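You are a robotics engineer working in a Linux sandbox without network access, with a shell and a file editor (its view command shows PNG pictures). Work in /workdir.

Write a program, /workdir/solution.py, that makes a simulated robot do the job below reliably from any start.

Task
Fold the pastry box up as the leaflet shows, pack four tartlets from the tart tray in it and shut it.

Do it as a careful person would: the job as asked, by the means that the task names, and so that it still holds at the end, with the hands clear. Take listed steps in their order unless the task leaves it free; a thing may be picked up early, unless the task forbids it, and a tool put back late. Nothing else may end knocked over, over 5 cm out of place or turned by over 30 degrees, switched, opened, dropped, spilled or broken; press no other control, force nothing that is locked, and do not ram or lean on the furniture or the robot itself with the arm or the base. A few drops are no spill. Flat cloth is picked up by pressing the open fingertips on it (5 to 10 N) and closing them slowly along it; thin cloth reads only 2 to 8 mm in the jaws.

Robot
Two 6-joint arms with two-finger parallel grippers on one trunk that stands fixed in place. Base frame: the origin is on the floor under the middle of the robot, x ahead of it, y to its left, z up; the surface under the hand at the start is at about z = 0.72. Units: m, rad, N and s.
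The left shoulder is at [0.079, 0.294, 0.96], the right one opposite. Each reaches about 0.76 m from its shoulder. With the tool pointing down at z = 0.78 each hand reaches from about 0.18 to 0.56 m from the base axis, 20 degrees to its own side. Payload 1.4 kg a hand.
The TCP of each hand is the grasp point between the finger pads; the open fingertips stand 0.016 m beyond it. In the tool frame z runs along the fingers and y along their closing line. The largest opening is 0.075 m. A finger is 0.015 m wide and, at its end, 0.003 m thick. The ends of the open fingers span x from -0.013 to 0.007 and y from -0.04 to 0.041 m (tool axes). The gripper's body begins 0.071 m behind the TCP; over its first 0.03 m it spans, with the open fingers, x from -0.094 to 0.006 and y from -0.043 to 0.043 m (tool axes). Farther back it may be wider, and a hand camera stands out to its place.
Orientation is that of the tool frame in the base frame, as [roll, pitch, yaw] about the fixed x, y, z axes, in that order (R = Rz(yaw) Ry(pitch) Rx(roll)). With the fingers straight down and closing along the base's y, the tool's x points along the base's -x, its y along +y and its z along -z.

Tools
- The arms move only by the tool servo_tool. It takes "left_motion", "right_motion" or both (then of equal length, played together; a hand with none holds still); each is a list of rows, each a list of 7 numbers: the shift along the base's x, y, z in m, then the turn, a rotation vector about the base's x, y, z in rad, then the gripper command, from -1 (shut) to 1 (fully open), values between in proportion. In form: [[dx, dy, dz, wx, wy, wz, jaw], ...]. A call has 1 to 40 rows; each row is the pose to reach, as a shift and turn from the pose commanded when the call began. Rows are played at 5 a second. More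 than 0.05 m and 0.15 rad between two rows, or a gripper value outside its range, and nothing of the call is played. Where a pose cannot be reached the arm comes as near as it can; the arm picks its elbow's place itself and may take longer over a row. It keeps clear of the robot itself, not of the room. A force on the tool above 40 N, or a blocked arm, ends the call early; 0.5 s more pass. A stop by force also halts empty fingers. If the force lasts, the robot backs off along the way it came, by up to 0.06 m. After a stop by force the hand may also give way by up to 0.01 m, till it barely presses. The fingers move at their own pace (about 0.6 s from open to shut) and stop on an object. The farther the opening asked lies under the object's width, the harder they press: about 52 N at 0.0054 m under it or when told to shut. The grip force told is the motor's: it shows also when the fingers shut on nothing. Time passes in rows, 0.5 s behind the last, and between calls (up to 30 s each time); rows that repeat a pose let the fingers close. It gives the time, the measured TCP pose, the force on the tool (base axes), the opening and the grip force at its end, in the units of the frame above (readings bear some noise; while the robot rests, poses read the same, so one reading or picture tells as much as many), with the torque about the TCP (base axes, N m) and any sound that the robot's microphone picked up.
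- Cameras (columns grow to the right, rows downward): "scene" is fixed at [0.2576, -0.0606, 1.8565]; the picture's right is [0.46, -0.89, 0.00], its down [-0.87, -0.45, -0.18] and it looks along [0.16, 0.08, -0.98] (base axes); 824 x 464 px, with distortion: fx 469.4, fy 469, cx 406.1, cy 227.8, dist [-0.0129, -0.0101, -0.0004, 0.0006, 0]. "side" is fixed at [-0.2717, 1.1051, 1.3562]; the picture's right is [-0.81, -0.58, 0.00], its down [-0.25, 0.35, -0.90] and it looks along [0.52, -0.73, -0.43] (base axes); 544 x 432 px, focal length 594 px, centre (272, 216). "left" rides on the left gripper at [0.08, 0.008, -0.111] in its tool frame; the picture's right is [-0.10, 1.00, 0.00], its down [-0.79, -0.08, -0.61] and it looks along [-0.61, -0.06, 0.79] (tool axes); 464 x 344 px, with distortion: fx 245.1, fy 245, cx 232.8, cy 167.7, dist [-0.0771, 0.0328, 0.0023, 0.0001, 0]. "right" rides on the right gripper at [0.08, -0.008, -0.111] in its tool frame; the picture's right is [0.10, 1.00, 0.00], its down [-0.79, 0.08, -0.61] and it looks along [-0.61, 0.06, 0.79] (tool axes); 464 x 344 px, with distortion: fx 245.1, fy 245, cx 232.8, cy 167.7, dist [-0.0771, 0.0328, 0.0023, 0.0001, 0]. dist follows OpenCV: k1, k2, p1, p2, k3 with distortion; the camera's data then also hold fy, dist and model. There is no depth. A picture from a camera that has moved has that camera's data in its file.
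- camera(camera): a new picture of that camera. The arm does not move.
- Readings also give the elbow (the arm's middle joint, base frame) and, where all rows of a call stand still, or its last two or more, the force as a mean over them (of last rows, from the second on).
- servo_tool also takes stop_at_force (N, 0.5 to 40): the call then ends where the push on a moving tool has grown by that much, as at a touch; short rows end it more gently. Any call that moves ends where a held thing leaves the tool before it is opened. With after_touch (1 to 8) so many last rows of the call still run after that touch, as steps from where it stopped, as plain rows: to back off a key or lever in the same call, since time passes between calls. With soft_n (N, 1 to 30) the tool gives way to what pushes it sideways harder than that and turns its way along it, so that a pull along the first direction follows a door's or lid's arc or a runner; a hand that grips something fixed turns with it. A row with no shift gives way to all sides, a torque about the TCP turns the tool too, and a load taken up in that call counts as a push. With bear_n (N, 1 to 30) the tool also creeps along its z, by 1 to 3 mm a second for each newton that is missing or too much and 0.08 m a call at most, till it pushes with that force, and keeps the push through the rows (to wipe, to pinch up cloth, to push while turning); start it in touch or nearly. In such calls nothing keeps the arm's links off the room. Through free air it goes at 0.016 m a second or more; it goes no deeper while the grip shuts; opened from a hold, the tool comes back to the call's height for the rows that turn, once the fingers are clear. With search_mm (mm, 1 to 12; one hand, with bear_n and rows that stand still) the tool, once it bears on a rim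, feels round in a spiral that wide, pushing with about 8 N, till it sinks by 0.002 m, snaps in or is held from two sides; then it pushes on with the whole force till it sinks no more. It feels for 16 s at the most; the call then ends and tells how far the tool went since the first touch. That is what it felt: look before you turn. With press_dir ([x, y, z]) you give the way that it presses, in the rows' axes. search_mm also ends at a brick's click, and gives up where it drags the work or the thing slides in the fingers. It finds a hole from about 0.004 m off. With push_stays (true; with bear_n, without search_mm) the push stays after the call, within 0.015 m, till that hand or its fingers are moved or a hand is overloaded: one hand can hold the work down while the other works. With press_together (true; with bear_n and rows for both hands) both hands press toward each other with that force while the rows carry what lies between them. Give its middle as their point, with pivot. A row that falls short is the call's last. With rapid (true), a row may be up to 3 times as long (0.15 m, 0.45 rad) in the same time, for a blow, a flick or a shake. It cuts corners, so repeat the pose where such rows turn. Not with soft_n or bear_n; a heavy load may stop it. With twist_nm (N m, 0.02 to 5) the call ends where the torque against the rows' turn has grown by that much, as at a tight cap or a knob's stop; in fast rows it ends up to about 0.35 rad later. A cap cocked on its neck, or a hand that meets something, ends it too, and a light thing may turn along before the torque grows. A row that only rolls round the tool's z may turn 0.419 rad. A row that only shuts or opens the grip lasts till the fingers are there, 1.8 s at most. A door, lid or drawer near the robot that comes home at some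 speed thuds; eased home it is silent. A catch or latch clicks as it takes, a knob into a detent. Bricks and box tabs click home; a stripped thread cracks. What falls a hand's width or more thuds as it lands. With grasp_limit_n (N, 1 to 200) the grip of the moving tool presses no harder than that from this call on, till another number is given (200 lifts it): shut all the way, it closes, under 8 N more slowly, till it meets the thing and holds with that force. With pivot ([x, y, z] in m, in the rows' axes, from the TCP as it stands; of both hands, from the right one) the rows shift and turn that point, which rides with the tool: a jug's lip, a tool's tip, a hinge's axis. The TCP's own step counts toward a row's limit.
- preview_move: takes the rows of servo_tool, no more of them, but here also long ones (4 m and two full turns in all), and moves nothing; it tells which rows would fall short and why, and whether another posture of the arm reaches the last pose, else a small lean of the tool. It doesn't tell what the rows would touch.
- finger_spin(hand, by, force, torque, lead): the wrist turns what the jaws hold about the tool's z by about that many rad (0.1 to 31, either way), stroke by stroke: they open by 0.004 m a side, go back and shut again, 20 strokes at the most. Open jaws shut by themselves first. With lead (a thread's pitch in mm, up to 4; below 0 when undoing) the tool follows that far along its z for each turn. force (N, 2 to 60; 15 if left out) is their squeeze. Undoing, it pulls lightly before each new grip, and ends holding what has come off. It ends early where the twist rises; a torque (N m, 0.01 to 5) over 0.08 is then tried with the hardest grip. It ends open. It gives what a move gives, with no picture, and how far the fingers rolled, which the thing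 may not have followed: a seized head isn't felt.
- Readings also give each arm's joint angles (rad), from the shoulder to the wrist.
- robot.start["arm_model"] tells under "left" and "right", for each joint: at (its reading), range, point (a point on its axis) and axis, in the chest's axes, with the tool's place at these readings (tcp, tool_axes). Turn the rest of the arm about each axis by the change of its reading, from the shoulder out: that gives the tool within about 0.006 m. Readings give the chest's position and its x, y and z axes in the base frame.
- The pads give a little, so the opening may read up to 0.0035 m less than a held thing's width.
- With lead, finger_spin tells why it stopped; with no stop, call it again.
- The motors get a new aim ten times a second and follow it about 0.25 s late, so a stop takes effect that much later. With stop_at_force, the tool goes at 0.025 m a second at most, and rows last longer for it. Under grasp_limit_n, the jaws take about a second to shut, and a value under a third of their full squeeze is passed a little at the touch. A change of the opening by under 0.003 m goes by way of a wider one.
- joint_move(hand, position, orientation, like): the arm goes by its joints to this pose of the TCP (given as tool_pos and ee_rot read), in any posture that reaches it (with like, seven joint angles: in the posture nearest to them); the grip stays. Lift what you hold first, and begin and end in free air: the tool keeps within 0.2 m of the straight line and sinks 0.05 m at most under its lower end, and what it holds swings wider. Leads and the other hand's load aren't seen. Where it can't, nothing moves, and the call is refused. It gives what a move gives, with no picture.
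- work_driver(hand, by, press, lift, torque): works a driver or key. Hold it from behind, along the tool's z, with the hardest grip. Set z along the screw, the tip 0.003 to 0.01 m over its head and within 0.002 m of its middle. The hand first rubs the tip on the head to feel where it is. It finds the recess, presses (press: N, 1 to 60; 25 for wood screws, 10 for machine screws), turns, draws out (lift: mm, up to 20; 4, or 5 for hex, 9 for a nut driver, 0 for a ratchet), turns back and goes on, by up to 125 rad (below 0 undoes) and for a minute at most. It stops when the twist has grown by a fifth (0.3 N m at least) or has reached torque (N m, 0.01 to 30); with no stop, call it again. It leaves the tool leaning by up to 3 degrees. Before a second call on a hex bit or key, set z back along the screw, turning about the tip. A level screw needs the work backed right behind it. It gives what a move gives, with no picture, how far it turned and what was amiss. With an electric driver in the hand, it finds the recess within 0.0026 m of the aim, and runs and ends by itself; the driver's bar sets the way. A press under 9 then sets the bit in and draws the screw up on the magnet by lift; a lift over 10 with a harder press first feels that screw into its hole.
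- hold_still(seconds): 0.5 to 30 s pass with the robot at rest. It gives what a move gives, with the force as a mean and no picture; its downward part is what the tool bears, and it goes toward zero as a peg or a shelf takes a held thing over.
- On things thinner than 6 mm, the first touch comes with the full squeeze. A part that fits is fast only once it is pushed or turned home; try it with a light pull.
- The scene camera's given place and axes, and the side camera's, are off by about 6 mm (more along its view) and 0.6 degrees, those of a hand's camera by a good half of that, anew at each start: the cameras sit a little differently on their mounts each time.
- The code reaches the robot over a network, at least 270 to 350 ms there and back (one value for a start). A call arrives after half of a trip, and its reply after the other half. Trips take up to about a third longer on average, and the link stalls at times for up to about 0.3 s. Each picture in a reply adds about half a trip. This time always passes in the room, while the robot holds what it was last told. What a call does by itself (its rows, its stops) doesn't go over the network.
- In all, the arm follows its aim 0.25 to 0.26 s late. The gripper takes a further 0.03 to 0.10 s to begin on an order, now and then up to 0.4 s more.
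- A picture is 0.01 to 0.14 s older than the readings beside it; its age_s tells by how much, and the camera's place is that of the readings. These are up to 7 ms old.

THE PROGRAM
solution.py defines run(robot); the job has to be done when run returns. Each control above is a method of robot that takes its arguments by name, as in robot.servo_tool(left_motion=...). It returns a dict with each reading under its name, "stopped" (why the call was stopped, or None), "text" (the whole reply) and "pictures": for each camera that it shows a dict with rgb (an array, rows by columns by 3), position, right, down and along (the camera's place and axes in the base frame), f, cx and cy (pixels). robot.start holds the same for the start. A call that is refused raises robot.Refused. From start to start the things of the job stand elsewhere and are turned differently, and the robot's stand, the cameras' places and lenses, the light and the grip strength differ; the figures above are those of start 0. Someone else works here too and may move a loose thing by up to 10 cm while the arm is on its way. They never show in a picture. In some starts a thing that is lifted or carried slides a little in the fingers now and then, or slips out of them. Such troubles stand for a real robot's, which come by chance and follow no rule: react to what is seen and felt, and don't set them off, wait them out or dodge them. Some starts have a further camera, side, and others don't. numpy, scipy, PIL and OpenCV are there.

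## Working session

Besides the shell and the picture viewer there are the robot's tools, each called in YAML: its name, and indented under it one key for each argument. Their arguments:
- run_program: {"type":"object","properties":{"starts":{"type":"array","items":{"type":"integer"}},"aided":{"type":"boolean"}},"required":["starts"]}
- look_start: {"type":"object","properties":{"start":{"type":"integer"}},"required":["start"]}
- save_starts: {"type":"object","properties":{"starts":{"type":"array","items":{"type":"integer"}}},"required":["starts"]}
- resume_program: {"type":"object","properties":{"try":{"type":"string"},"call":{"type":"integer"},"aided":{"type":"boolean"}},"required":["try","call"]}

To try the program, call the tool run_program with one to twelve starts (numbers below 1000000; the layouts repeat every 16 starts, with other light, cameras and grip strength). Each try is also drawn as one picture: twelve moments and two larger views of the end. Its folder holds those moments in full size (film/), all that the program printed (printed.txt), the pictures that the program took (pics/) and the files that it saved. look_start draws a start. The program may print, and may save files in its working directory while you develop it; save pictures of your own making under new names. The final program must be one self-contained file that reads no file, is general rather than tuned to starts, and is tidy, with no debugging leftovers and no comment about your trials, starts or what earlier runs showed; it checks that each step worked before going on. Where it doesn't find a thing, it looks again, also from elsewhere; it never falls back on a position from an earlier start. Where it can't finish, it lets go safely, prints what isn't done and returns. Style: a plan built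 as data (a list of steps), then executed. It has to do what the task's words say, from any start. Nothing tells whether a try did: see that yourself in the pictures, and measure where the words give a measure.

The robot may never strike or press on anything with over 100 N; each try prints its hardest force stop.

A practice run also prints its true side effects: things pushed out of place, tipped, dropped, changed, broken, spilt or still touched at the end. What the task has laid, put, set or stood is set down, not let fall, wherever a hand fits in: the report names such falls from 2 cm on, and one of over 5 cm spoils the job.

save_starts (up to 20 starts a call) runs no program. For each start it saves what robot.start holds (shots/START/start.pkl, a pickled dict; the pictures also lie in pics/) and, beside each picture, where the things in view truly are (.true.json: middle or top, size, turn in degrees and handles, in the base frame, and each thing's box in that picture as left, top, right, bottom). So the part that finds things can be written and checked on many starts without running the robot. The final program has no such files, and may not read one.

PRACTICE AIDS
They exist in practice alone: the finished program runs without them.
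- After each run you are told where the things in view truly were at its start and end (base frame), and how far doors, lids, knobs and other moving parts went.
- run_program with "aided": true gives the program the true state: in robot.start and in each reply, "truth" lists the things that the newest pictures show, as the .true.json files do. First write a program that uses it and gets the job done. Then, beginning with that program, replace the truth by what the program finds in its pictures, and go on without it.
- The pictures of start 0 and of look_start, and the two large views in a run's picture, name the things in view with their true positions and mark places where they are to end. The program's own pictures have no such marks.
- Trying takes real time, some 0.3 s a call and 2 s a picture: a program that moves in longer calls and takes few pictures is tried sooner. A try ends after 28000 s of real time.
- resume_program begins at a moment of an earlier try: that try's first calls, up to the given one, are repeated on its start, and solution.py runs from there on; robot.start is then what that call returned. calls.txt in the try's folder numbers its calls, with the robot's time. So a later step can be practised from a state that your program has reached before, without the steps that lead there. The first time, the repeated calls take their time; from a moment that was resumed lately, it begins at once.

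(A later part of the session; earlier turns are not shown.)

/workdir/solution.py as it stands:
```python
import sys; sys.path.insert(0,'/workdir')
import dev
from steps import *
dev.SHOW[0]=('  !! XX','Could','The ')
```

```bash
cd /workdir && sed -n 800,1146p steps.py; cat build.py; cat head.txt
```

```text
            (hand, peak, ahead, *lift, *how) for peak in peaks for ahead in aheads for lift in lifts for how in grips], 3, gap)
        outside = path(peak, ahead, first, last, *how)[0][0]
        self.travel(hand, outside, 36)
        self.inspect(hand)
        legs = path(peak, ahead, first, last, *how)
        self.move(60, **{hand: legs[:2]})
        self.settle(hand)
        self.move(60, **{hand: [legs[2]] * 2 + legs[3:4]})
        dbg(self, "clamped", hand)  # DEV
        self.check_hold(hand)
        self.move(80, **{hand: legs[4:]})
        dbg(self, "turned", hand)  # DEV
        self.settle(hand, within=2)
        self.wait(10 if peak >= peaks[2] else 3)
        dbg(self, "held", hand)  # DEV
        self.check_hold(hand)
        *back, rest = [held(*turned, *how) for turned in np.linspace((peak, last), (kept(peak), 0), 4)[1:]]
        self.move(100, **{hand: [*back, rest]})
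        dbg(self, "back", hand)  # DEV
        self.move(100, **{hand: [(rest, 24), rest, rest @ shift(z=-45)]})
        self.belief.loosen("BW", 4)
        self.inspect(hand, {name: kept(peak)})

    def height(self):
        return on_panels(self.frames(), RIM_PANEL, RIM_POINT)[:, 2].max()

    def raise_lid(self, place):
        self.hold_front(self.off_tray(place))
        self.turn_flap("BW", "TUCK", [(x, 296, 90 + pitch, flip) for pitch in (0, 15, -15, 30) for x in (0, -30, 30)
                                      for flip in (1, -1)], (100, 92, 86), (0, 15))

    def fold_wing(self, wing, place):
        self.hold_front(self.off_tray(place))
        s = np.sign(PANELS[wing][1][0])
        grips = [(s * 98, 259, 90 - s * out, flip * s) for out, flip in ((30, -1), (15, -1), (45, -1), (45, 1), (60, 1), (0, -1), (-10, -1))]
        for _ in range(3):
            if self.belief[wing] < 84:
                self.turn_flap(wing, wing, grips, (150, 146, 142, 135, 124, 112, 100), (0, 15), ((0, 0), (10, 20), (20, 25)))

    def fold_tuck(self, place):
        self.hold_front(self.off_tray(place))
        self.turn_flap("TUCK", "TUCK", [(x, 299, 90 + pitch, flip) for pitch in (0, 20, -20, 40, -40) for x in (0, -30, 30)
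                                        for flip in (1, -1)], (104, 100, 96), (0, 15), ((0, 0), (0, -10), (0, -20)))

    def bring_to_tray(self, place):
        self.hold_front(self.off_tray(place, 16, (-0.4, 1, 0)))
        self.let_go()

    def tartlets(self, camera):
        """The tartlets that a camera sees, in the box frame."""
        view = self.view(camera)
        keepview(self, view)  # DEV
        return [apply(inverse(self.belief.box()), [*at, TABLE])[:2] for at in find_tartlets(view, self.belief.eye(view))]

    def count_tartlets(self, hand="right"):
        """Find the tartlets that are in the box and those that are not; a hand looks for any that the scene hides."""
        self.park(hand)
        known = self.tartlets("scene")
        for spot in [*[self.belief["box"][:2]] * (self.target is not None), *self.loose, *LOOKOUTS[hand]]:
            at = self.in_box(standing(*spot, 0))[:2, 3]
            if len(known) < 4 and all(np.linalg.norm(at - old) > 30 for old in known):
                self.hover(hand, at, 140)
                known += [at for at in self.tartlets(hand) if all(np.linalg.norm(at - old) > 45 for old in known)]
        self.packed = [at for at in known if abs(at).max() < 85]
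        self.loose = [apply(self.belief.box(), [*at, 0])[:2] for at in known if abs(at).max() >= 85]
        print("tartlets", [f0(a) for a in self.packed], [f0(a) for a in self.loose])  # DEV

    def pack(self, count):
        misses = 0
        for _ in range(2 * count):
            self.survey("right", (0, 0))
            self.count_tartlets()
            if len(self.packed) >= count or not self.loose:
                break
            misses = 0 if self.pack_one(20 - 7 * (misses % 2)) else misses + 1
            if self.mock: return  # DEV
        if len(self.packed) < count:
            raise Failed(f"{len(self.packed)} tartlets are in the box")

    def pack_one(self, depth, hand="right"):
        """Take the farthest loose tartlet and set it down in a free corner of the box. Returns whether it was carried."""
        def held(at, height, tilt, turned):
            return tool([*at, height], self.bearing(hand, at) + turned, 0, tilt, PADS)

        def room(pose, opening, others):
            points = apply(pose, np.r_[finger_points(1, opening), finger_points(-1, opening)])
            return min(card_gap(self.frames(), points, CREASES).min(), self.clearance(hand, pose, self.frames()), *(
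                np.maximum(np.linalg.norm(points[:, :2] - at, axis=1) - 27, points[:, 2] - 22).min() for at in others))

        def best(at, top, tilt, opening, others):
            def merit(turned):
                poses = [held(at, height, tilt, turned) for height in (20, top)]
                return min(self.slack(hand, poses), room(poses[0], opening, others), 6) - abs(turned) / 100
            return max((merit(turned), turned) for turned in range(-90, 91, 15) if abs(turned * tilt) <= 1200)

        def free(slot):
            return min([58, *(np.linalg.norm(slot - at) for at in packed)]) + np.linalg.norm(slot - home) / 100

        def carries():
            if self.mock: return True  # DEV
            return 40 < self.opening(hand) < 62 and "left the tool" not in str(self.reply["stopped"])
        home, packed = self.in_box(shift(*shoulder(hand)))[:2, 3], self.packed
        *others, at = sorted((self.in_box(standing(*at, 0))[:2, 3] for at in self.loose), key=lambda at: np.linalg.norm(at - home))
        slot = max(SLOTS, key=free)
        if free(slot) < 56:
            slot = max((np.array(at, float) for at in itertools.product(range(-45, 46, 9), range(-41, 50, 9))), key=free)
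        picks = {tilt: best(at, 68, tilt, 74, others) for tilt in range(0, 51, 5)}
        puts = {tilt: best(slot, 76, tilt, 64, packed) for tilt in range(0, 46, 5)}
        tilt, lean = max(((a, b) for a in picks for b in puts if abs(a - b) <= 10),
                         key=lambda ab: min(picks[ab[0]][0], puts[ab[1]][0]) - ab[0] / 50 - abs(ab[0] - ab[1]) / 3)
        pick, put = picks[tilt][1], puts[lean][1]
        print("choose", f0(at), f0(slot), tilt, lean, pick, put, f"{picks[tilt][0]:.0f} {puts[lean][0]:.0f}")  # DEV
        self.travel(hand, held(at, 66, tilt, pick), 75, over=70)
        for _ in range(3):
            near = min(self.tartlets(hand), key=lambda found: np.linalg.norm(found - at), default=None)
            if self.mock: near = at  # DEV
            if near is None or np.linalg.norm(near - at) > 45:
                return False
            dbg(self, f"tart {f0(near)} was {f0(at)} true {true_tart(self, near)}", hand, pt=PADS)  # DEV
            at, moved = near, np.linalg.norm(near - at)
            if moved < 12:
                break
            self.move(**{hand: [held(at, 66, tilt, pick)] * 2})
        self.move(100, **{hand: [held(at, 42, tilt, pick)]})
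        self.settle(hand)
        self.move(50, **{hand: [held(at, depth, tilt, pick)] * 2})
        dbg(self, "around", hand)  # DEV
        self.move(50, **{hand: [(held(at, depth, tilt, pick), 0)] * 8}, grasp_limit_n=6)
        dbg(self, f"gripped {true_tart(self, at)}", hand)  # DEV
        down = held(slot, 19, lean, put)
        for speed, legs in ((100, [held(at, 72, tilt, pick), held(slot, 80, lean, put)]),
                            (50, [down] + [Leg(down, None, (0, 0, -1))] * 2)):
            if carries():
                self.move(speed, **{hand: legs})
            if carries():
                self.settle(hand)
            dbg(self, f"over {true_tart(self, slot)}", hand)  # DEV
        if not carries():
            self.move(60, **{hand: [(self.pose(hand), 60), shift(z=50) @ self.pose(hand)]})
            return False
        self.move(50, **{hand: [(down, 64)] * 4 + [held(slot, 75, lean, put)]})
        dbg(self, f"left {true_tart(self, slot)}", hand)  # DEV
        return True

    def lid_at(self, angle, **angles):
        """The panels with the lid pushed on to an angle from the table: the back wall yields first."""
        wall = np.interp(angle, [min(self.angle("BW+LID"), 105), 110], [self.belief["BW"], 90])
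        return self.frames(BW=wall, LID=angle - wall, **angles)

    def prop(self, hand, y, jaw, stances, push=0.0):
        """Set the fingertips on the table before a wall, as a stop for the box."""
        def path(heading, lean, aside):
            pose, out = turn(y=-aside) @ turn(x=lean) @ tool([0, 0, 0], heading), np.sign(y)
            points = apply(pose, np.r_[finger_points(1, jaw), finger_points(-1, jaw)])
            low = points[points[:, 2] < 38 + points[:, 2].min()]
            pose = shift(0, y - out * (out * low[:, 1]).min(), -low[:, 2].min()) @ pose
            return [(shift(0, 12 * out, 60) @ pose, jaw), shift(0, 9 * out, 6) @ pose, Leg(shift(z=4) @ pose, jaw, (0, push / 2, 0)),
                    Leg(pose, jaw, (0, push / 2, -14)), Leg(pose, jaw, (0, push, -14))]

        def gap(_, *how):
            return min(self.clearance(hand, path(*how)[3].pose, self.lid_at(angle)) for angle in (130, 145, 160)) - 5
        _, *how = self.choose(path, [(hand, *stance) for stance in stances], gap=gap)
        self.travel(hand, *path(*how)[0])
        self.inspect(hand)
        self.move(80, **{hand: path(*how)[1:3]})
        self.settle(hand)
        self.move(50, **{hand: path(*how)[3:]})
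        self.holder = hand
        dbg(self, "propped", hand)  # DEV

    def lower_lid(self, hand="left"):
        """Push the lid over from behind with shut fingers, and keep it nearly shut."""
        def leg(angle, gap, heading, pitch):
            frames = self.lid_at(angle)
            lid, along = frames[NAMES.index("LID")], np.interp(angle, [115, 150], [145, 72])
            pose = shift(*apply(lid, (0, 123.5 + along, 0))) @ turn(x=-40) @ tool([0, 0, 0], heading, 0, pitch)
            return Leg(touch(frames, "LID", pose, SHUT_FINGERS, gap), 0, min(1, (angle - start) / 40) * 130 / along * lid[:3, 2])

        def path(*how):
            behind = leg(start, 12, *how)
            return [behind.pose @ shift(z=-45), behind, *(leg(angle, 0, *how) for angle in np.linspace(start, 160, 12))]
        start = min(self.angle("BW+LID"), 150)
        _, *how = self.choose(path, [(hand, heading, pitch) for pitch in (0, 10, -10, 20, -20, 30, -30) for heading in (180, 0)], 4)
        self.travel(hand, path(*how)[0], 0)
        self.inspect(hand)
        self.move(70, **{hand: path(*how)[1:]})
        self.settle(hand, within=2)
        dbg(self, "pushed", *HANDS)  # DEV
        self.belief.expect("BW", 90, 2)
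        self.belief.expect("LID", 70, 5)

    def fork(self, lift, ahead, below, clear, push, heading, pitch):
        """The leg for two open fingers: one lies on the lid, which stands open by lift, and the other hangs over its front.

        The front fingertip is ahead of the flap's crease and below the lid's face; the hand is rolled by clear to
        lift the other finger off, and it pushes along the lid and into it.
        """
        lid, tip = self.frames(BW=90, LID=90 - lift)[NAMES.index("LID")], finger(-1 if heading == 180 else 1, 75, -1.5)
        lean = np.degrees(np.arcsin(below / 75)) + clear - lift
        return Leg(shift(*apply(lid, (0, 286 + ahead, below))) @ turn(x=lean) @ tool([0, 0, 0], heading, 0, pitch, tip), 75,
                   lid[:3, :3] @ (0, -push[0], push[1]), tip)

    def before_flap(self, gap, force, *how):
        bend = self.belief["TUCK"]
        return self.fork(17, 29 * cos(bend) - 2 + 1.1 * gap, 29 * sin(bend) + 7.5, 0, (force, 1), *how)

    def take_lid(self, hand="right"):
        """Take the lid over with open fingers: one lies on it, the other stands before its flap. Returns the hand's stance."""
        def path(*how):
            on = self.before_flap(5, 0, *how)
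            return [shift(0, -4, 35) @ on.pose, on]
        self.holder = None
        _, *how = self.choose(lambda *how: path(*how) + [self.fork(*row, *how) for row in TUCKING], [
            (hand, heading, pitch) for heading in (180, 0) for pitch in (0, 10, -10, 20, -20, 30, -30)], 4)
        self.holder = other(hand)
        pose = self.goal[hand].pose
        self.move(80, **{hand: [pose, shift(0, -25, 50) @ pose]})
        self.travel(hand, path(*how)[0], 75)
        self.inspect(hand, {"LID": 70})
        self.move(50, **{hand: path(*how)})
        self.settle(hand)
        dbg(self, "forked", *HANDS)  # DEV
        pose, self.holder = self.goal[other(hand)].pose, hand
        self.move(80, **{other(hand): [pose @ shift(z=-50)]})
        return how

    def tuck_in(self, how, hand="right"):
        """Bend the lid's flap in, steer it behind the front wall and press the lid down."""
        self.inspect(hand, {"LID": 73})
        self.move(40, **{hand: [self.before_flap(-1, 2, *how)]})
        dbg(self, f"touch {f0(apply(self.pose(hand), self.goal[hand].point)[1:])} for {f0(apply(self.goal[hand].pose, self.goal[hand].point)[1:])}", hand)  # DEV
        for k, row in enumerate(TUCKING):
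            leg = self.fork(*row, *how)
            self.move(50, **{hand: [leg]})
            dbg(self, f"raw {f0(apply(self.pose(hand), leg.point)[1:])}")  # DEV
            if k not in (0, 3, 5):
                self.settle(hand, within=1.5, limit=10 if k < 7 else 5)
            if k in (2, 4, 7):
                self.trim[hand] *= 0
            if k in (1, 4): self.view(hand)  # DEV
            dbg(self, f"aim {f0(apply(leg.pose, leg.point)[1:])} has {f0(apply(self.pose(hand), leg.point)[1:])} left {f0(self.lag('left')[:3])}", hand)  # DEV
        self.holder, prop = None, self.goal[other(hand)].pose
        self.move(60, **{hand: [leg.pose, shift(0, -15, 80) @ leg.pose], other(hand): [prop, shift(0, 30, 70) @ prop]})

    def shut(self):
        self.prop("right", -90, 0, [(heading, lean, aside) for aside in (0, 15) for lean in (45, 38, 52) for heading in (180, 150, 210)])
        self.lower_lid()
        how = self.take_lid()
        self.prop("left", 82, 70, [(90, -26, 0)], -3)
        self.tuck_in(how)
        self.belief.expect("LID", 66, 10)
        self.park("left")
        self.wait(8)
        self.hover("right", (0, -60), 150)
        self.inspect("right", {"BW": 87, "LID": 93, "TUCK": 85}, {"BW": 80, "LID": 66, "TUCK": 64})

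    def angle(self, creases):
        """The sum of the angles of creases, given as "A+B"."""
        return sum(self.belief[name] for name in creases.split("+"))

    def put_back(self):
        """Take the box back to where it is meant to be, if it has been moved."""
        if self.target is None or self.holder or self.angle("BW+LID") > 100:
            return
        off = self.belief["box"] - self.target
        if self.clicks and (np.hypot(*off[:2]) > 35 or abs(off[2]) > 15):
            self.hold_front(self.target)
            self.let_go()
        elif np.hypot(*off[:2]) > 35:
            self.slide(self.target)

    def do(self, step):
        """Try a step till its creases have their angles; after a failed try the box is searched for anew."""
        def reached():
            return all(self.angle(creases) >= least for creases, least in step.goal.items())
        for attempt in range(step.tries):
            self.relocated = attempt > 0
            try:
                if self.relocated:
                    for name in {name for creases in step.goal for name in creases.split("+")}:
                        self.belief.loosen(name, 15)
                    self.belief.loosen("BW", self.belief["BW"] / 4)
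                    self.locate()
                    self.survey("left", (0, 0))
                    if step.goal and reached():
                        return
                self.put_back()
                step.action(self, *step.arguments)
                if reached():
                    return
                reason = "the fold did not stay"
            except (Failed, self.robot.Refused) as failure:
                reason = str(failure)
            print("  !!", self.robot.n, step.name, "failed:", reason[:100])  # DEV
        raise Failed(reason)

    def clear_hands(self):
        self.let_go()
        for hand in HANDS:
            try:
                self.park(hand)
            except (Failed, self.robot.Refused) as failure:
                print(f"The {hand} hand is not back at its place: {failure}")


# ------------------------------------------------------------------ the plan
# A goal gives the least angles that creases must have after the step. A place is the box's x, y and turn.

Step = namedtuple("Step", "name action arguments goal tries", defaults=((), {}, 4))
PLAN = [
    Step("find the blank and the tray", Job.find_things),
    Step("learn how the left arm is off", Job.calibrate, ["left"]),
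    Step("slide the blank between the arms", Job.place_blank, [(380, 175)]),
    Step("learn how the right arm is off", Job.calibrate, ["right"]),
    Step("raise the right side", Job.raise_side, ["RS", "RBE", (385, 175, 10), (385, 175, -5)], {"RS": 38}),
    Step("raise the left side", Job.raise_side, ["LS", "LBE", (385, 175, -5), (385, 165, 0)], {"LS": 38}),
    Step("set the right side upright", Job.bend, ["RS", (147, 144, 141, 138), (76, 84), 14, 12], {"RS": 70}),
    Step("set the left side upright", Job.bend, ["LS", (147, 144, 141, 138), (76, 84), 14, 12, (385, 165, 0)], {"LS": 70}),
    Step("fold the left back ear in", Job.fold_ear, ["left", "LBE", 80], {"LBE": 60}),
    Step("fold the right back ear in", Job.fold_ear, ["left", "RBE", 80], {"RBE": 60}),
    Step("fold the left front ear in", Job.fold_ear, ["right", "LFE", 78], {"LFE": 58}),
    Step("fold the right front ear in", Job.fold_ear, ["right", "RFE", 76], {"RFE": 58}),
    Step("raise the front wall", Job.tip_over, ["FW", (385, 165, -14)], {"FW": 12}),
    Step("roll the inner wall over the ears and lock it", Job.roll_front, [(385, 165, -14)]),
    Step("raise the back wall", Job.tip_over, ["BW", (370, 170, 4)], {"BW": 15}),
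    Step("raise the lid", Job.raise_lid, [(385, 175, 20)], {"BW": 30}),
    Step("fold the right wing in", Job.fold_wing, ["RW", (385, 175, 20)], {"RW": 76}),
    Step("fold the left wing in", Job.fold_wing, ["LW", (395, 175, 5)], {"LW": 76}),
    Step("fold the lid's flap in", Job.fold_tuck, [(395, 175, 5)], {"TUCK": 45}),
    Step("bring the box to the tray", Job.bring_to_tray, [(385, 80, 0)]),
    Step("pack four tartlets", Job.pack, [4]),
    Step("shut the lid", Job.shut, [], {"BW+LID": 170}),
]


def run(robot):
    job = Job(robot)
    job = begin(robot, Job)  # DEV
    for k, step in enumerate(PLAN):
        if not job.step <= k <= job.last: continue  # DEV
        try:
            job.do(step)
        except Failed as failure:
            print(f"Could not {step.name}: {failure}. Not done: " + "; ".join(step.name for step in PLAN[k:]) + ".")
            break
        finished(job, k, step)  # DEV
    job.clear_hands()
"""python3 build.py [dev]  -> solution.py (final, self-contained) or the dev stub"""
import sys,re
if len(sys.argv)>1:
    open('solution.py','w').write("import sys; sys.path.insert(0,'/workdir')\nimport dev\nfrom steps import *\ndev.SHOW[0]=('  !! XX','Could','The ')\n"+'\n'.join(sys.argv[2:])+'\n'); sys.exit()
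head=open('head.txt').read()
body=open('core.py').read()+'\n'+open('steps.py').read().replace('from core import *\n','')
lines=[l for l in body.split('\n') if not l.rstrip().endswith('# DEV')]
text=re.sub(r'\n{4,}','\n\n\n',head+'\n'.join(lines))
open('solution.py','w').write(text)
compile(text,'solution.py','exec'); print(text.count('\n'),'lines', 'longest',max(map(len,text.split('\n'))))
"""Fold a pastry box from its flat blank, pack four tartlets in it and shut it.

The card is modelled as panels joined by creases. A Kalman filter fits that model to the pictures, and so learns the
box's place, the creases' angles and the errors of the soft arms. PLAN, at the end, lists the steps, each with the
angles that it has to reach; run() tries them in turn.
"""
```

```bash
cd /workdir && cat core.py
```

```text
import copy
import itertools
from collections import namedtuple

import cv2
import numpy as np
from scipy.spatial.transform import Rotation

# Lengths are in mm and angles in degrees, except in the joint model and in the robot's calls.
TABLE = 720.0
CARD = 3.0
HANDS = ("left", "right")


class Failed(Exception):
    """A try at a step went wrong."""


# ------------------------------------------------------------------ poses (4 x 4 matrices)

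def shift(x=0.0, y=0.0, z=0.0):
    T = np.eye(4)
    T[:3, 3] = x, y, z
    return T


def turn(x=0.0, y=0.0, z=0.0):
    """The turn by a rotation vector."""
    T = np.eye(4)
    T[:3, :3] = cv2.Rodrigues(np.radians([x, y, z]).astype(float))[0]
    return T


def inverse(T):
    return np.linalg.inv(T)


def apply(T, points):
    return np.asarray(points, float) @ T[:3, :3].T + T[:3, 3]


def turn_between(A, B):
    """The rotation vector that takes A's axes to B's."""
    return np.degrees(Rotation.from_matrix(B[:3, :3] @ A[:3, :3].T).as_rotvec())


def between(A, B, part):
    T = turn(*part * turn_between(A, B)) @ A
    T[:3, 3] = A[:3, 3] + part * (B[:3, 3] - A[:3, 3])
    return T


def standing(x, y, yaw):
    """The pose of a thing on the bench."""
    return shift(x, y, TABLE) @ turn(z=yaw)


def about(point, x=0.0, y=0.0, z=0.0):
    return shift(*point) @ turn(x, y, z) @ shift(*-np.array(point))


def unit(v):
    return v / (np.linalg.norm(v, axis=-1, keepdims=True) + 1e-12)


def sin(a):
    return np.sin(np.radians(a))


def cos(a):
    return np.cos(np.radians(a))


# ------------------------------------------------------------------ the arms

JOINT_LOW = np.degrees([-2.583, -1.536, 0.035, -1.536, 0.035, -2.059])
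JOINT_HIGH = np.degrees([3.019, 2.059, 3.054, 1.536, 3.107, 2.059])
STIFFNESS = np.array([80, 80, 80, 10, 10, 10.0])  # N m / rad
FLANGE = np.array([44.0, 0.0, 166.3])
UPPER_ARM, FOREARM, WRIST = 264.0, 252.2, 74.0


def shoulder(hand):
    return np.array([60.0, 300.0 if hand == "left" else -300.0, 960.0])


def joints(hand, T):
    """The joint angles for a tool pose, and how far the arm is stretched."""
    w = apply(T, -FLANGE) - shoulder(hand)
    azimuth = np.degrees(np.arctan2(w[1], w[0]))
    Q = turn(z=-azimuth) @ T
    out = np.degrees(np.arctan2(Q[0, 2], -Q[2, 2]))
    side = np.degrees(np.arcsin(np.clip(Q[1, 2], -1, 1)))
    r, v = np.hypot(w[0], w[1]) - 20 - WRIST * sin(out), w[2] + WRIST * cos(out)
    stretch = np.hypot(r, v)
    bend = np.degrees(np.arccos(np.clip(
        (stretch ** 2 - UPPER_ARM ** 2 - FOREARM ** 2) / (2 * UPPER_ARM * FOREARM), -1, 1)))
    lift = np.degrees(np.arctan2(r, v) - np.arctan2(FOREARM * sin(bend), UPPER_ARM + FOREARM * cos(bend)))
    elbow = bend + 13.76
    M = (turn(y=-out) @ turn(x=side) @ turn(y=180)).T[:3, :3] @ Q[:3, :3]
    roll = np.degrees(np.arctan2(M[1, 0], M[0, 0]))
    return np.array([azimuth, lift, elbow, 180 - lift - elbow - out, 90 + side, roll]), stretch


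def links(hand, q):
    """The frames of the upper arm, forearm, wrist, hand and tool."""
    upper = shift(*shoulder(hand)) @ turn(z=q[0]) @ shift(20) @ turn(y=q[1])
    fore = upper @ shift(z=UPPER_ARM) @ turn(y=q[2] - 90)
    wrist = fore @ shift(245, 0, 60) @ turn(y=q[3] - 90)
    palm = wrist @ shift(z=-WRIST) @ turn(x=q[4] - 90)
    return upper, fore, wrist, palm, palm @ turn(y=180) @ turn(z=q[5]) @ shift(*FLANGE)


def margin(hand, T):
    """How far a pose lies within the arm's range: below 0 it is out of reach."""
    q, stretch = joints(hand, T)
    return min((q - JOINT_LOW).min() - 2, (JOINT_HIGH - q).min() - 2, (498 - stretch) / 2)


LIMBS = [  # link, two points on it, the radius at each
    (1, (30, 0, 50), (225, 0, 62), 45, 30),
    (2, (-7, 0, 4), (69, 0, -72), 48, 35),
    (4, (-44, 0, -130), (-44, 0, -175), 32, 32),
    (4, (-15, 0, -101), (90, 0, -126), 8, 14),
    (4, (-86, -52, -76), (-86, 52, -76), 10, 10),
    (4, (-5, -50, -85), (-5, 50, -85), 8, 8),
    (4, (-5, -22, -10), (-40, -42, -55), 8, 8),
    (4, (-5, 22, -10), (-40, 42, -55), 8, 8),
]
RADII = np.concatenate([np.linspace(*limb[3:], 5) for limb in LIMBS])


def hull(hand, T):
    """The middles of balls that fill the forearm and the hand."""
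    frames = [*links(hand, joints(hand, T)[0])[:4], T]
    return np.concatenate([apply(frames[link], np.linspace(a, b, 5)) for link, a, b, _, _ in LIMBS])


def trunk_gap(balls):
    """How far the balls are from the trunk, and those of the hand from the arms' feet."""
    trunk = np.linalg.norm(np.maximum(balls[:, ::2] - [164, 876], 0), axis=1)
    foot = np.linalg.norm(np.maximum(abs(abs(balls) - shoulder("left")) - [0, 0, 80], 0), axis=1) - 62
    return min((trunk - RADII).min(), (foot - RADII)[10:].min())


def arm_gap(balls, others):
    return (np.linalg.norm(balls[:, None] - others, axis=2) - RADII[:, None] - RADII).min()


def pushing(hand, T, force, point):
    """The pose to command so that the soft arm, standing at T, exerts a force at a point of the tool."""
    q = joints(hand, T)[0]
    tips = [apply(links(hand, q + dq)[-1], point) for dq in np.r_[[np.zeros(6)], 0.01 * np.eye(6)]]
    torque = (tips[1:] - tips[0]) / np.radians(0.01) / 1000 @ force
    return links(hand, q + np.degrees(torque / STIFFNESS))[-1] @ inverse(links(hand, q)[-1]) @ T


def loads(hand, q):
    """The weight's torque on the shoulder, elbow and two wrist joints, each near 1 at its largest."""
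    upper, fore, wrist, palm, tool = links(hand, q)
    mass = apply(tool, [-40, 0, -110])

    def lever(frame, axis, point):
        return np.cross(point - frame[:3, 3], [0, 0, -1]) @ frame[:3, axis]
    return np.array([(0.5 * lever(upper, 1, fore[:3, 3]) + 0.5 * lever(upper, 1, mass)) / 300,
                     (0.5 * lever(fore, 1, wrist[:3, 3]) + 0.5 * lever(fore, 1, mass)) / 250,
                     lever(wrist, 1, mass) / 100, lever(palm, 0, mass) / 50])


# ------------------------------------------------------------------ the blank
# Box frame: the origin is under the middle of the bottom, y points to the lid and z up.

def mirrored(outline):
    return [(-x, y) for x, y in outline][::-1]


def symmetric(half):
    return half + mirrored(half)


SIDE = [(81.5, -83), (118.5, -83), (118.5, 83), (81.5, 83)]
FRONT_EAR = [(84.5, -83), (84.5, -130), (106, -130), (117.5, -110), (117.5, -83)]
BACK_EAR = [(84.5, 83), (117.5, 83), (117.5, 107), (106, 127), (84.5, 127)]
WING = [(76.5, 128), (88, 135), (105, 160), (105, 268), (76.5, 279)]
PANELS = {  # name: parent, a point of the crease, its axis, outline
    "base": (None, None, None, symmetric([(81.5, -86.5), (81.5, 86.5)])),
    "RS": ("base", (81.5, 0), (0, -1), SIDE),
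    "LS": ("base", (-81.5, 0), (0, 1), mirrored(SIDE)),
    "RFE": ("RS", (0, -83), (-1, 0), FRONT_EAR),
    "LFE": ("LS", (0, -83), (-1, 0), mirrored(FRONT_EAR)),
    "RBE": ("RS", (0, 83), (1, 0), BACK_EAR),
    "LBE": ("LS", (0, 83), (1, 0), mirrored(BACK_EAR)),
    "FW": ("base", (0, -86.5), (-1, 0), symmetric([(82, -123.5), (82, -86.5)])),
    "WT": ("FW", (0, -123.5), (-1, 0), symmetric([(78, -130.5), (78, -123.5)])),
    "IW": ("WT", (0, -130.5), (-1, 0), symmetric([(77, -166), (78, -130.5)])),
    "BW": ("base", (0, 86.5), (1, 0), symmetric([(81, 86.5), (81, 123.5)])),
    "LID": ("BW", (0, 123.5), (1, 0), symmetric([(76.5, 123.5), (76.5, 286)])),
    "RW": ("LID", (76.5, 0), (0, -1), WING),
    "LW": ("LID", (-76.5, 0), (0, 1), mirrored(WING)),
    "TUCK": ("LID", (0, 286), (1, 0), symmetric([(72, 286), (60, 315)])),
}
NAMES = list(PANELS)
CREASES = NAMES[1:]
OUTLINES = [np.array(PANELS[name][3], float) for name in NAMES]


def panel_frames(angles):
    """For each panel, the pose that takes its points from the flat blank to the folded one."""
    frames = [np.eye(4)]
    for name, angle in zip(CREASES, angles):
        parent, point, axis, _ = PANELS[name]
        frames.append(frames[NAMES.index(parent)] @ shift(*point, CARD / 2) @ turn(*angle * np.array(axis))
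                      @ shift(-point[0], -point[1], -CARD / 2))
    return np.array(frames)


def on_panels(frames, panel, points):
    return np.einsum("nij,nj->ni", frames[panel, :3, :3], points) + frames[panel, :3, 3]


def rim_samples():
    rows = []
    for k, outline in enumerate(OUTLINES):
        for a, b in zip(outline, np.roll(outline, -1, 0)):
            count = max(1, int(np.linalg.norm(b - a) / 4))
            rows += [[k, *(a + (b - a) * (i + 0.5) / count), 0, *unit(b - a), 0] for i in range(count)]
    rows = np.array(rows)
    return rows[:, 0].astype(int), rows[:, 1:4], rows[:, 4:7]


RIM_PANEL, RIM_POINT, RIM_ALONG = rim_samples()
RIM_OUT = np.cross(RIM_ALONG, [0, 0, 1])
FACE_POINT = 0.7 * RIM_POINT + 0.3 * np.array([[*o.mean(0), 0] for o in OUTLINES])[RIM_PANEL]


def beyond(outline, points):
    """How far points lie outside a convex outline: below 0 they are within it."""
    out = unit(np.roll(outline, -1, 0) - outline)[:, ::-1] * [1, -1]
    return (points[..., :2] @ out.T - (outline * out).sum(1)).max(-1)


def card_gap(frames, points, names=NAMES):
    """About how far each point is from the nearest of some panels."""
    gaps = []
    for k in map(NAMES.index, names):
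        local = apply(inverse(frames[k]), points)
        gaps.append(np.maximum(beyond(OUTLINES[k], local), abs(local[:, 2] - CARD / 2) - CARD / 2))
    return np.min(gaps, 0)


def first_hit(frames, eye, rays):
    """The distance at which each ray meets the card, and the panel that it meets (-1: none)."""
    nearest, which = np.full(len(rays), np.inf), np.full(len(rays), -1)
    for k, outline in enumerate(OUTLINES):
        e, v = apply(inverse(frames[k]), eye), rays @ frames[k, :3, :3]
        sides = np.roll(outline, -1, 0) - outline
        for z in (0, CARD):
            s = (z - e[2]) / np.where(abs(v[:, 2]) < 1e-9, 1e-9, v[:, 2])
            q = (e[:2] + s[:, None] * v[:, :2])[:, None] - outline
            hit = (q[..., 1] * sides[:, 0] >= q[..., 0] * sides[:, 1]).all(1) & (s > 0) & (s < nearest)
            nearest[hit], which[hit] = s[hit], k
    return nearest, which


# ------------------------------------------------------------------ pictures

class View:
    """A picture with its camera's data, and the tool's read pose if a hand carries the camera."""

    def __init__(self, camera, picture, tool=None):
        self.camera, self.tool, self.rgb = camera, tool, picture["rgb"]
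        self.size = np.array(self.rgb.shape[1::-1])
        self.focal = np.array([picture["f"], picture.get("fy", picture["f"])])
        self.centre = np.array([picture["cx"], picture["cy"]])
        self.dist = np.array(picture.get("dist", np.zeros(5)), float)
        self.pose = shift(*1000 * np.array(picture["position"]))
        u, _, vt = np.linalg.svd(np.array([picture["right"], picture["down"], picture["along"]]).T)
        self.pose[:3, :3] = u @ vt
        self.smooth = cv2.GaussianBlur(self.rgb.astype(np.float32), (0, 0), 0.7)
        log = np.log(self.smooth + 4)
        self.red, self.yellow = log[..., 0] - log[..., 1], log[..., 1] - log[..., 2]

    def pixels(self, points):
        """Where points, given in the camera's axes, show in the picture."""
        x, y = np.moveaxis(points[..., :2] / np.maximum(points[..., 2:], 1), -1, 0)
        k1, k2, p1, p2, k3 = self.dist
        r = np.minimum(x * x + y * y, 2.0)
        g = 1 + k1 * r + k2 * r ** 2 + k3 * r ** 3
        return np.stack([x * g + 2 * p1 * x * y + p2 * (r + 2 * x * x),
                         y * g + 2 * p2 * x * y + p1 * (r + 2 * y * y)], -1) * self.focal + self.centre

    def shows(self, points, border=4):
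        uv = self.pixels(points)
        return (uv > border).all(-1) & (uv < self.size - 1 - border).all(-1) & (points[..., 2] > 20)


def sample(image, uv):
    uv = uv.astype(np.float32)
    return cv2.remap(image, uv[..., 0], uv[..., 1], cv2.INTER_LINEAR, borderValue=0)


def card_map(view, frames):
    """+1 on card, -1 on the background, 0 where a dark hand hides it; frames are in the camera's axes."""
    points = on_panels(frames, RIM_PANEL, FACE_POINT)
    u, v = view.pixels(points[view.shows(points)]).round().astype(int).T
    red, warm, green = view.red, view.red + view.yellow, view.smooth[..., 1]
    seed = (warm[v, u] > 0.25) & (red[v, u] > 0.04) & (green[v, u] > 20)
    if seed.sum() < 10:
        return np.zeros_like(red)
    red0, warm0, green0 = (np.median(m[v[seed], u[seed]]) for m in (red, warm, green))
    card = np.clip(np.minimum.reduce([(red - red0 + 0.09) / 0.05, (warm - warm0 + 0.24) / 0.12,
                                      (red0 + 0.25 - red) / 0.07]), -1, 1)
    dark = np.clip((0.72 * green0 - green) / (0.12 * green0), 0, 1)
    return np.where(card < 0, card * (1 - dark), card).astype(np.float32)


def silhouette(view, frames):
    """The card's outline against the background: panels, points on them, pixels and outward normals."""
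    eye = np.array([inverse(F)[:3, 3] for F in frames])[RIM_PANEL]
    points = RIM_POINT.copy()
    points[:, 2] = np.where((((eye - points) * RIM_OUT).sum(1) > 0) == (eye[:, 2] > CARD / 2), 0, CARD)
    X = on_panels(frames, RIM_PANEL, points)
    along, out = (on_panels(frames, RIM_PANEL, points + d) - X for d in (RIM_ALONG, RIM_OUT))
    side = unit(np.cross(X, along))
    side *= np.sign((side * out).sum(1))[:, None]
    uv = view.pixels(X)
    normal = unit(view.pixels(X + 0.1 * along) - uv)[:, ::-1] * [1, -1]
    normal *= np.sign(((view.pixels(X + 0.1 * side) - uv) * normal).sum(1))[:, None]
    keep = np.flatnonzero(view.shows(X))
    for gap in (1.5, 4):
        keep = keep[first_hit(frames, np.zeros(3), unit(X[keep]) + side[keep] * gap / view.focal[0])[1] < 0]
    return RIM_PANEL[keep], points[keep], uv[keep], normal[keep]


def find_edges(card, uv, normal, reach):
    """The step from card to background along each normal: its pixel, whether found, whether in view."""
    steps = np.arange(-reach - 4, reach + 4.1, 0.5)
    profile = sample(card, uv[:, None] + steps[:, None] * normal[:, None])
    total = np.c_[np.zeros(len(uv)), np.cumsum(profile, 1)]
    j = np.arange(8, len(steps) - 8)
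    inner, outer = (total[:, j] - total[:, j - 8]) / 8, (total[:, j + 9] - total[:, j + 1]) / 8
    best = np.arange(len(uv)), (inner - outer - 0.3 * (steps[j] / reach) ** 2).argmax(1)
    return (uv + steps[j][best[1]][:, None] * normal, (inner[best] > 0.3) & (outer[best] < -0.3),
            abs(profile).mean(1) > 0.6)


def coarse_shift(view, card, frames, reach=80):
    """The shift in the picture that best lays the model over the card map."""
    step = 4
    u, v = np.meshgrid(*(np.arange(-reach, n + reach, step) for n in view.size))
    rays = np.c_[(np.c_[u.ravel(), v.ravel()] - view.centre) / view.focal, np.ones(u.size)]
    inside = (first_hit(frames, np.zeros(3), rays)[1] >= 0).reshape(u.shape).astype(np.float32)
    model = 2 * inside - cv2.dilate(inside, np.ones((15, 15)))
    score = cv2.matchTemplate(model, np.ascontiguousarray(card[::step, ::step]), cv2.TM_CCORR)
    return reach - step * np.array(cv2.minMaxLoc(score)[3])
< truncated lines 356-383 >
...hown], 10) + 0.12)
    off = np.hypot((red - np.median(red[grey]) - 0.18) / 0.07, (yellow - np.median(yellow[grey]) - 0.29) / 0.15)
    card = np.clip(3 - 3 * off, -1, 1) * (shown & ((off < 1) | (green > 0.5 * np.percentile(green[grey], 75))))
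    card, eye, rows = np.pad(card.astype(np.float32), half), eye[:3, 3] - [*near, TABLE], []
    for yaw in range(-90, 270, 4):
        inside = np.zeros((2 * half + 1,) * 2, np.float32)
        for frame, outline in zip(frames, OUTLINES):
            corners = apply(turn(z=yaw) @ frame, np.c_[outline, np.zeros(len(outline))])
            cast = eye[:2] + (corners - eye)[:, :2] * eye[2] / np.maximum(eye[2] - corners[:, 2:], 50)
            cv2.fillConvexPoly(inside, np.round(cast[:, ::-1] / step + half).astype(np.int32), 1)
        score = cv2.matchTemplate(card, 2 * inside - cv2.dilate(inside, np.ones((11, 11))), cv2.TM_CCORR)
        _, most, _, (column, row) = cv2.minMaxLoc(score)
        rows.append([most, *grid[row, column], yaw])
    return np.array(rows)


def find_tartlets(view, eye, step=1.5):
    """The middles of the round red fillings that lie in a yellow crust."""
    grid, uv, shown = from_above(view, eye, 20, step)
    red = ((sample(view.red, uv) > 0.62) & shown).astype(np.uint8)
    crust = sample(view.yellow, uv) - np.median(view.yellow) > 0.3
    found = []
    for blob in cv2.findContours(cv2.morphologyEx(red, cv2.MORPH_CLOSE, np.ones((3, 3))), cv2.RETR_EXTERNAL, cv2.CHAIN_APPROX_NONE)[0]:
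        (v, u), radius = cv2.minEnclosingCircle(blob)
        if 15 < radius * step < 28:
            middle = grid[0, 0] + step * np.array([u, v])
            off = np.linalg.norm(grid - middle, axis=2)
            if red[off < 8].mean() > 0.5 and red[off < radius * step].mean() > 0.5 and crust[abs(off - radius * step - 2) < 2].mean() > 0.12:
                found.append(middle)
    return found


# ------------------------------------------------------------------ what is known

class Belief:
    """A Kalman filter over the errors of arms and cameras, the box's pose and its creases' angles."""

    PARTS = {  # name: mean, standard deviation
        **{hand + " joints": ([0] * 6, [2, 1.5, 2, 2.5, 2, 2.5]) for hand in HANDS},
        **{hand + " sag": ([0.9, 1.5, 0.5, 0.3], [0.8, 0.8, 0.6, 0.5]) for hand in HANDS},
        **{hand: ([0] * 6, [2.5] * 3 + [0.35] * 3) for hand in HANDS},
        "scene": ([0] * 6, [6, 6, 9] + [0.6] * 3),
        "play": ([0] * 6, [0.15, 0.1, 0.1, 0.2, 0.3, 0.3]),
        "box": ([0] * 3, [8, 8, 3]),
        **{name: ([0], [0.2]) for name in CREASES},
    }

    def __init__(self):
        ends = np.cumsum([len(mean) for mean, _ in self.PARTS.values()])
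        self.at = {name: np.arange(end - len(part[0]), end) for (name, part), end in zip(self.PARTS.items(), ends)}
        self.x = np.concatenate([mean for mean, _ in self.PARTS.values()]).astype(float)
        self.cov = np.diag(np.concatenate([spread for _, spread in self.PARTS.values()]) ** 2)

    def __getitem__(self, name):
        return self.x[self.at[name]].squeeze()[()]

    def spread(self, name):
        return np.sqrt(np.diag(self.cov)[self.at[name]]).squeeze()[()]

    def expect(self, name, value, spread):
        """Replace what is known of a part."""
        i = self.at[name]
        self.x[i], self.cov[i], self.cov[:, i] = value, 0, 0
        self.cov[i, i] = np.square(spread)

    def loosen(self, name, spread):
        self.cov[self.at[name], self.at[name]] += np.square(spread)

    def box(self):
        return standing(*self["box"])

    def panels(self):
        return self.box() @ panel_frames(self.x[-len(CREASES):])

    def true(self, hand, read):
        """Where a tool truly is that reads this pose."""
        q = joints(hand, read)[0]
        error = self[hand + " joints"] + self["play"] + np.r_[0, self[hand + " sag"] * loads(hand, q), 0]
        return links(hand, q + error)[-1] @ inverse(links(hand, q)[-1]) @ read

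    def read(self, hand, true):
        """What a tool reads that truly is at this pose."""
        read = true
        for _ in range(4):
            read = read @ inverse(self.true(hand, read)) @ true
        return read

    def mount(self, view):
        """The camera's pose on its tool or, for a fixed one, in the room."""
        error = self[view.camera]
        pose = view.pose if view.tool is None else inverse(view.tool) @ view.pose
        return pose @ shift(*error[:3]) @ turn(*error[3:])

    def eye(self, view):
        return self.mount(view) if view.tool is None else self.true(view.camera, view.tool) @ self.mount(view)

    def correct(self, prior, names, residuals, noise, scale):
        """One step of an iterated, robust update from the prior state; returns the covariance after it."""
        index = np.concatenate([self.at[name] for name in names])
        e, slopes = residuals(), []
        for i in index:
            self.x[i] += 0.01
            slopes.append((residuals() - e) / 0.01)
            self.x[i] -= 0.01
        J = np.array(slopes).T
        weighted = J.T / (1 + (e / scale) ** 2) ** 2 / noise ** 2
        gain = self.cov[:, index] @ np.linalg.inv(np.eye(len(index)) + weighted @ J @ self.cov[np.ix_(index, index)])
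        self.x = prior - gain @ weighted @ (e - J @ (self.x - prior)[index])
        return self.cov - gain @ weighted @ J @ self.cov[index]

    def see_fingers(self, view, opening):
        """Learn from the fingertips in a hand's picture how its camera sits."""
        tips = np.array([[5, side * (opening / 2 + 2.4), 16] for side in (-1, 1)])

        def pixels():
            return view.pixels(apply(inverse(self.mount(view)), tips))
        found = [find_fingertip(view, uv) for uv in pixels()]
        if any(uv is None for uv in found):
            return False
        prior = self.x.copy()
        for _ in range(2):
            cov = self.correct(prior, [view.camera], lambda: (pixels() - found).ravel(), 1.2, 15)
        self.cov = cov
        return True

    def see_box(self, view, wide=False):
        """Fit the card's outline to a picture. Returns the share of it that fits; a poor fit is dropped."""
        prior, names = self.x.copy(), [view.camera, "box"] + CREASES
        if view.tool is not None:
            names += [view.camera + " joints", view.camera + " sag", "play"]

        def frames():
            return inverse(self.eye(view)) @ self.panels()
        card, share = card_map(view, frames()), 0.0
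        if wide:
            panel, points, uv, _ = silhouette(view, frames())
            aim = uv + coarse_shift(view, card, frames())
            for _ in range(2 if len(uv) else 0):
                self.correct(prior, names, lambda: (view.pixels(on_panels(frames(), panel, points)) - aim).ravel(), 30, 99)
        for reach in (30, 20, 20, 12, 8, 5, 3) if wide else (20, 12, 8, 5, 3):
            panel, points, uv, normal = silhouette(view, frames())
            if len(uv) < 15:
                break
            edge, found, in_view = find_edges(card, uv, normal, reach)
            if found.sum() < 15:
                break

            def residuals():
                return ((view.pixels(on_panels(frames(), panel, points)) - edge) * normal).sum(1)[found]
            for _ in range(2):
                cov = self.correct(prior, names, residuals, max(2.0, 0.4 * reach), max(1.2, 0.3 * reach))
        else:
            share = (abs(residuals()) < 1.5).sum() / max((in_view | found).sum(), 25)
        if share < 0.5:
            self.x = prior
        else:
            self.cov = cov
            self.expect("play", *self.PARTS["play"])
            if view.tool is not None:
                self.loosen(view.camera + " joints", 0.06)
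        return share

    def find_box(self, view):
        """Search a whole picture for the box. Returns the share that fits, and the new belief.

        A flat blank may lie either way round. A folded box looks much alike from all sides, and is taken to keep its turn.
        """
        rows, fits = search_box(view, self.eye(view), panel_frames(self.x[-len(CREASES):]), self["box"][:2]), []
        if self["LS"] > 30:
            rows = rows[cos(rows[:, 3] - self["box"][2]) > 0.75]
        best = rows[rows[:, 0].argmax()]
        for row in [best, *sorted(rows[cos(rows[:, 3] - best[3]) < 0], key=lambda row: row[0])[-1:]]:
            belief = copy.deepcopy(self)
            belief.expect("box", row[1:], [12, 12, 4])
            fits.append((belief.see_box(view) * max(0, row[0]) / max(1, best[0]), belief))
        return max(fits, key=lambda fit: fit[0])


# ------------------------------------------------------------------ driving the robot

def finger(side, opening, x=0.0):
    """The end of a finger's inner face in the tool frame; side is the sign of its y."""
    return np.array([x, side * opening / 2, 16.0])


def finger_points(side, opening):
    """Points on a finger's faces in the tool frame, from its end up."""
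    return np.array([(x, side * (opening / 2 + y), 16 - h) for h in np.arange(0, 70, 2.0)
                     for y in (0, 3 + 0.36 * h) for x in np.linspace(6, -9 - 0.75 * h, 4)])


def tool(at, heading, roll=0.0, pitch=0.0, point=finger(0, 0)):
    """The tool pose that puts one of its points at a place.

    The camera's side faces the heading; the top leans by roll to the tool's +y and by pitch to the camera's side.
    """
    return shift(*at) @ turn(z=heading) @ turn(x=roll) @ turn(y=pitch) @ turn(x=180) @ shift(*-point)


# A leg of a path ends at a pose, with an opening (None: as before) and a force exerted at a tool point.
Leg = namedtuple("Leg", "pose jaw push point", defaults=(None, (0, 0, 0), (0, 0, 16)))


class Cell:
    """The robot and what is known of the room. Poses are true ones, in the box frame."""

    def __init__(self, robot):
        self.robot, self.reply, self.belief, self.clicks = robot, robot.start, Belief(), 0
        self.aim = {hand: self.reading(hand) for hand in HANDS}
        self.mounts = {hand: inverse(self.aim[hand]) @ View(hand, robot.start["pictures"][hand]).pose
                       for hand in HANDS if hand in robot.start["pictures"]}
        self.trim = {hand: np.zeros(6) for hand in HANDS}
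        self.goal = {hand: None for hand in HANDS}
        self.jaw = {hand: min(75.0, self.opening(hand)) for hand in HANDS}

    def note(self, reply):
        self.reply = {**self.reply, **reply}
        self.clicks += "click" in reply["text"]

    def wait(self, seconds):
        self.note(self.robot.hold_still(seconds=seconds))

    def reading(self, hand):
        T = shift(*1000 * np.array(self.reply[hand + "_tool_pos"]))
        T[:3, :3] = Rotation.from_euler("xyz", self.reply[hand + "_ee_rot"]).as_matrix()
        return T

    def opening(self, hand):
        return 1000 * self.reply[hand + "_gripper_width"]

    def force(self, hand):
        return np.array(self.reply[hand + "_contact_force"]) @ self.belief.box()[:3, :3]

    def pose(self, hand):
        return inverse(self.belief.box()) @ self.belief.true(hand, self.reading(hand))

    def command(self, hand, leg):
        box = self.belief.box()
        read = pushing(hand, self.belief.read(hand, box @ leg.pose), box[:3, :3] @ leg.push, leg.point)
        T = turn(*self.trim[hand][3:]) @ read
        T[:3, 3] = read[:3, 3] + self.trim[hand][:3]
        return T

    def move(self, speed=150, **paths):
        """Play the hands' paths together, leg by leg. Returns whether they ran to their ends."""
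        options = {key: paths.pop(key) for key in list(paths) if key not in HANDS}
        rows = {hand: [] for hand in paths}
        last = {hand: (self.aim[hand], self.jaw[hand]) for hand in paths}
        for i in range(max(map(len, paths.values()))):
            ends = {}
            for hand, path in paths.items():
                leg = path[min(i, len(path) - 1)]
                leg = self.goal[hand] = Leg(*leg) if isinstance(leg, tuple) else Leg(leg)
                ends[hand] = self.command(hand, leg), last[hand][1] if leg.jaw is None else leg.jaw
            count = 1 + int(max(max(np.linalg.norm((ends[h][0] - last[h][0])[:3, 3]) * 5 / speed,
                                    np.linalg.norm(turn_between(last[h][0], ends[h][0])) / min(8, 2 + speed / 12))
                                for h in paths))
            for hand in paths:
                (A, a), (B, b) = last[hand], ends[hand]
                rows[hand] += [(between(A, B, k / count), a + (b - a) * k / count) for k in range(1, count + 1)]
            last = ends
        for first in range(0, len(rows[hand]), 40):
            if not self.play({hand: rows[hand][first:first + 40] for hand in rows}, options):
                return False
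        return True

    def play(self, rows, options):
        motions = {hand + "_motion": [[*map(float, (T - self.aim[hand])[:3, 3] / 1000),
                                       *map(float, np.radians(turn_between(self.aim[hand], T))),
                                       float(np.clip(jaw / 37.5 - 1, -1, 1))] for T, jaw in rows[hand]]
                   for hand in rows}
        self.note(self.robot.servo_tool(**motions, **options))
        done = not self.reply["stopped"] and "out of reach" not in self.reply["text"]
        if "out of reach" in self.reply["text"]: print("  !! reach", [l for l in self.reply["text"].split("\n") if "out of reach" in l][0][:260])  # DEV
        for hand in rows:
            self.aim[hand], self.jaw[hand] = rows[hand][-1]
        for hand in () if done else HANDS if self.reply["stopped"] else rows:
            self.aim[hand], self.trim[hand] = self.reading(hand), np.zeros(6)
        return done

    def lag(self, hand):
        """How far the tool falls short of its goal: shift and turn in the room's axes."""
        want, has = self.belief.read(hand, self.belief.box() @ self.goal[hand].pose), self.reading(hand)
        return np.r_[(want - has)[:3, 3], turn_between(has, want)]

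    def settle(self, *hands, within=1.2, limit=12):
        """Trim the commands of hands in free air till they are at their goals."""
        for _ in range(3):
            off = [h for h in hands if np.linalg.norm(self.lag(h)[:3]) > within or np.linalg.norm(self.lag(h)[3:]) > 1.5]
            if not off:
                return
            for hand in off:
                self.trim[hand] = np.clip(self.trim[hand] + self.lag(hand), -limit, limit)
            self.move(**{hand: [self.goal[hand]] for hand in off})

    def view(self, camera):
        """A new picture; it is taken again if the hand was still on its way."""
        for again in (True, False):
            self.note(self.robot.camera(camera=camera))
            view = View(camera, self.reply["pictures"][camera])
            if camera in HANDS:
                view.tool = view.pose @ inverse(self.mounts[camera])
            if view.tool is None or not again or np.linalg.norm((view.tool - self.reading(camera))[:3, 3]) < 4:
                return view
            self.wait(0.5)
```

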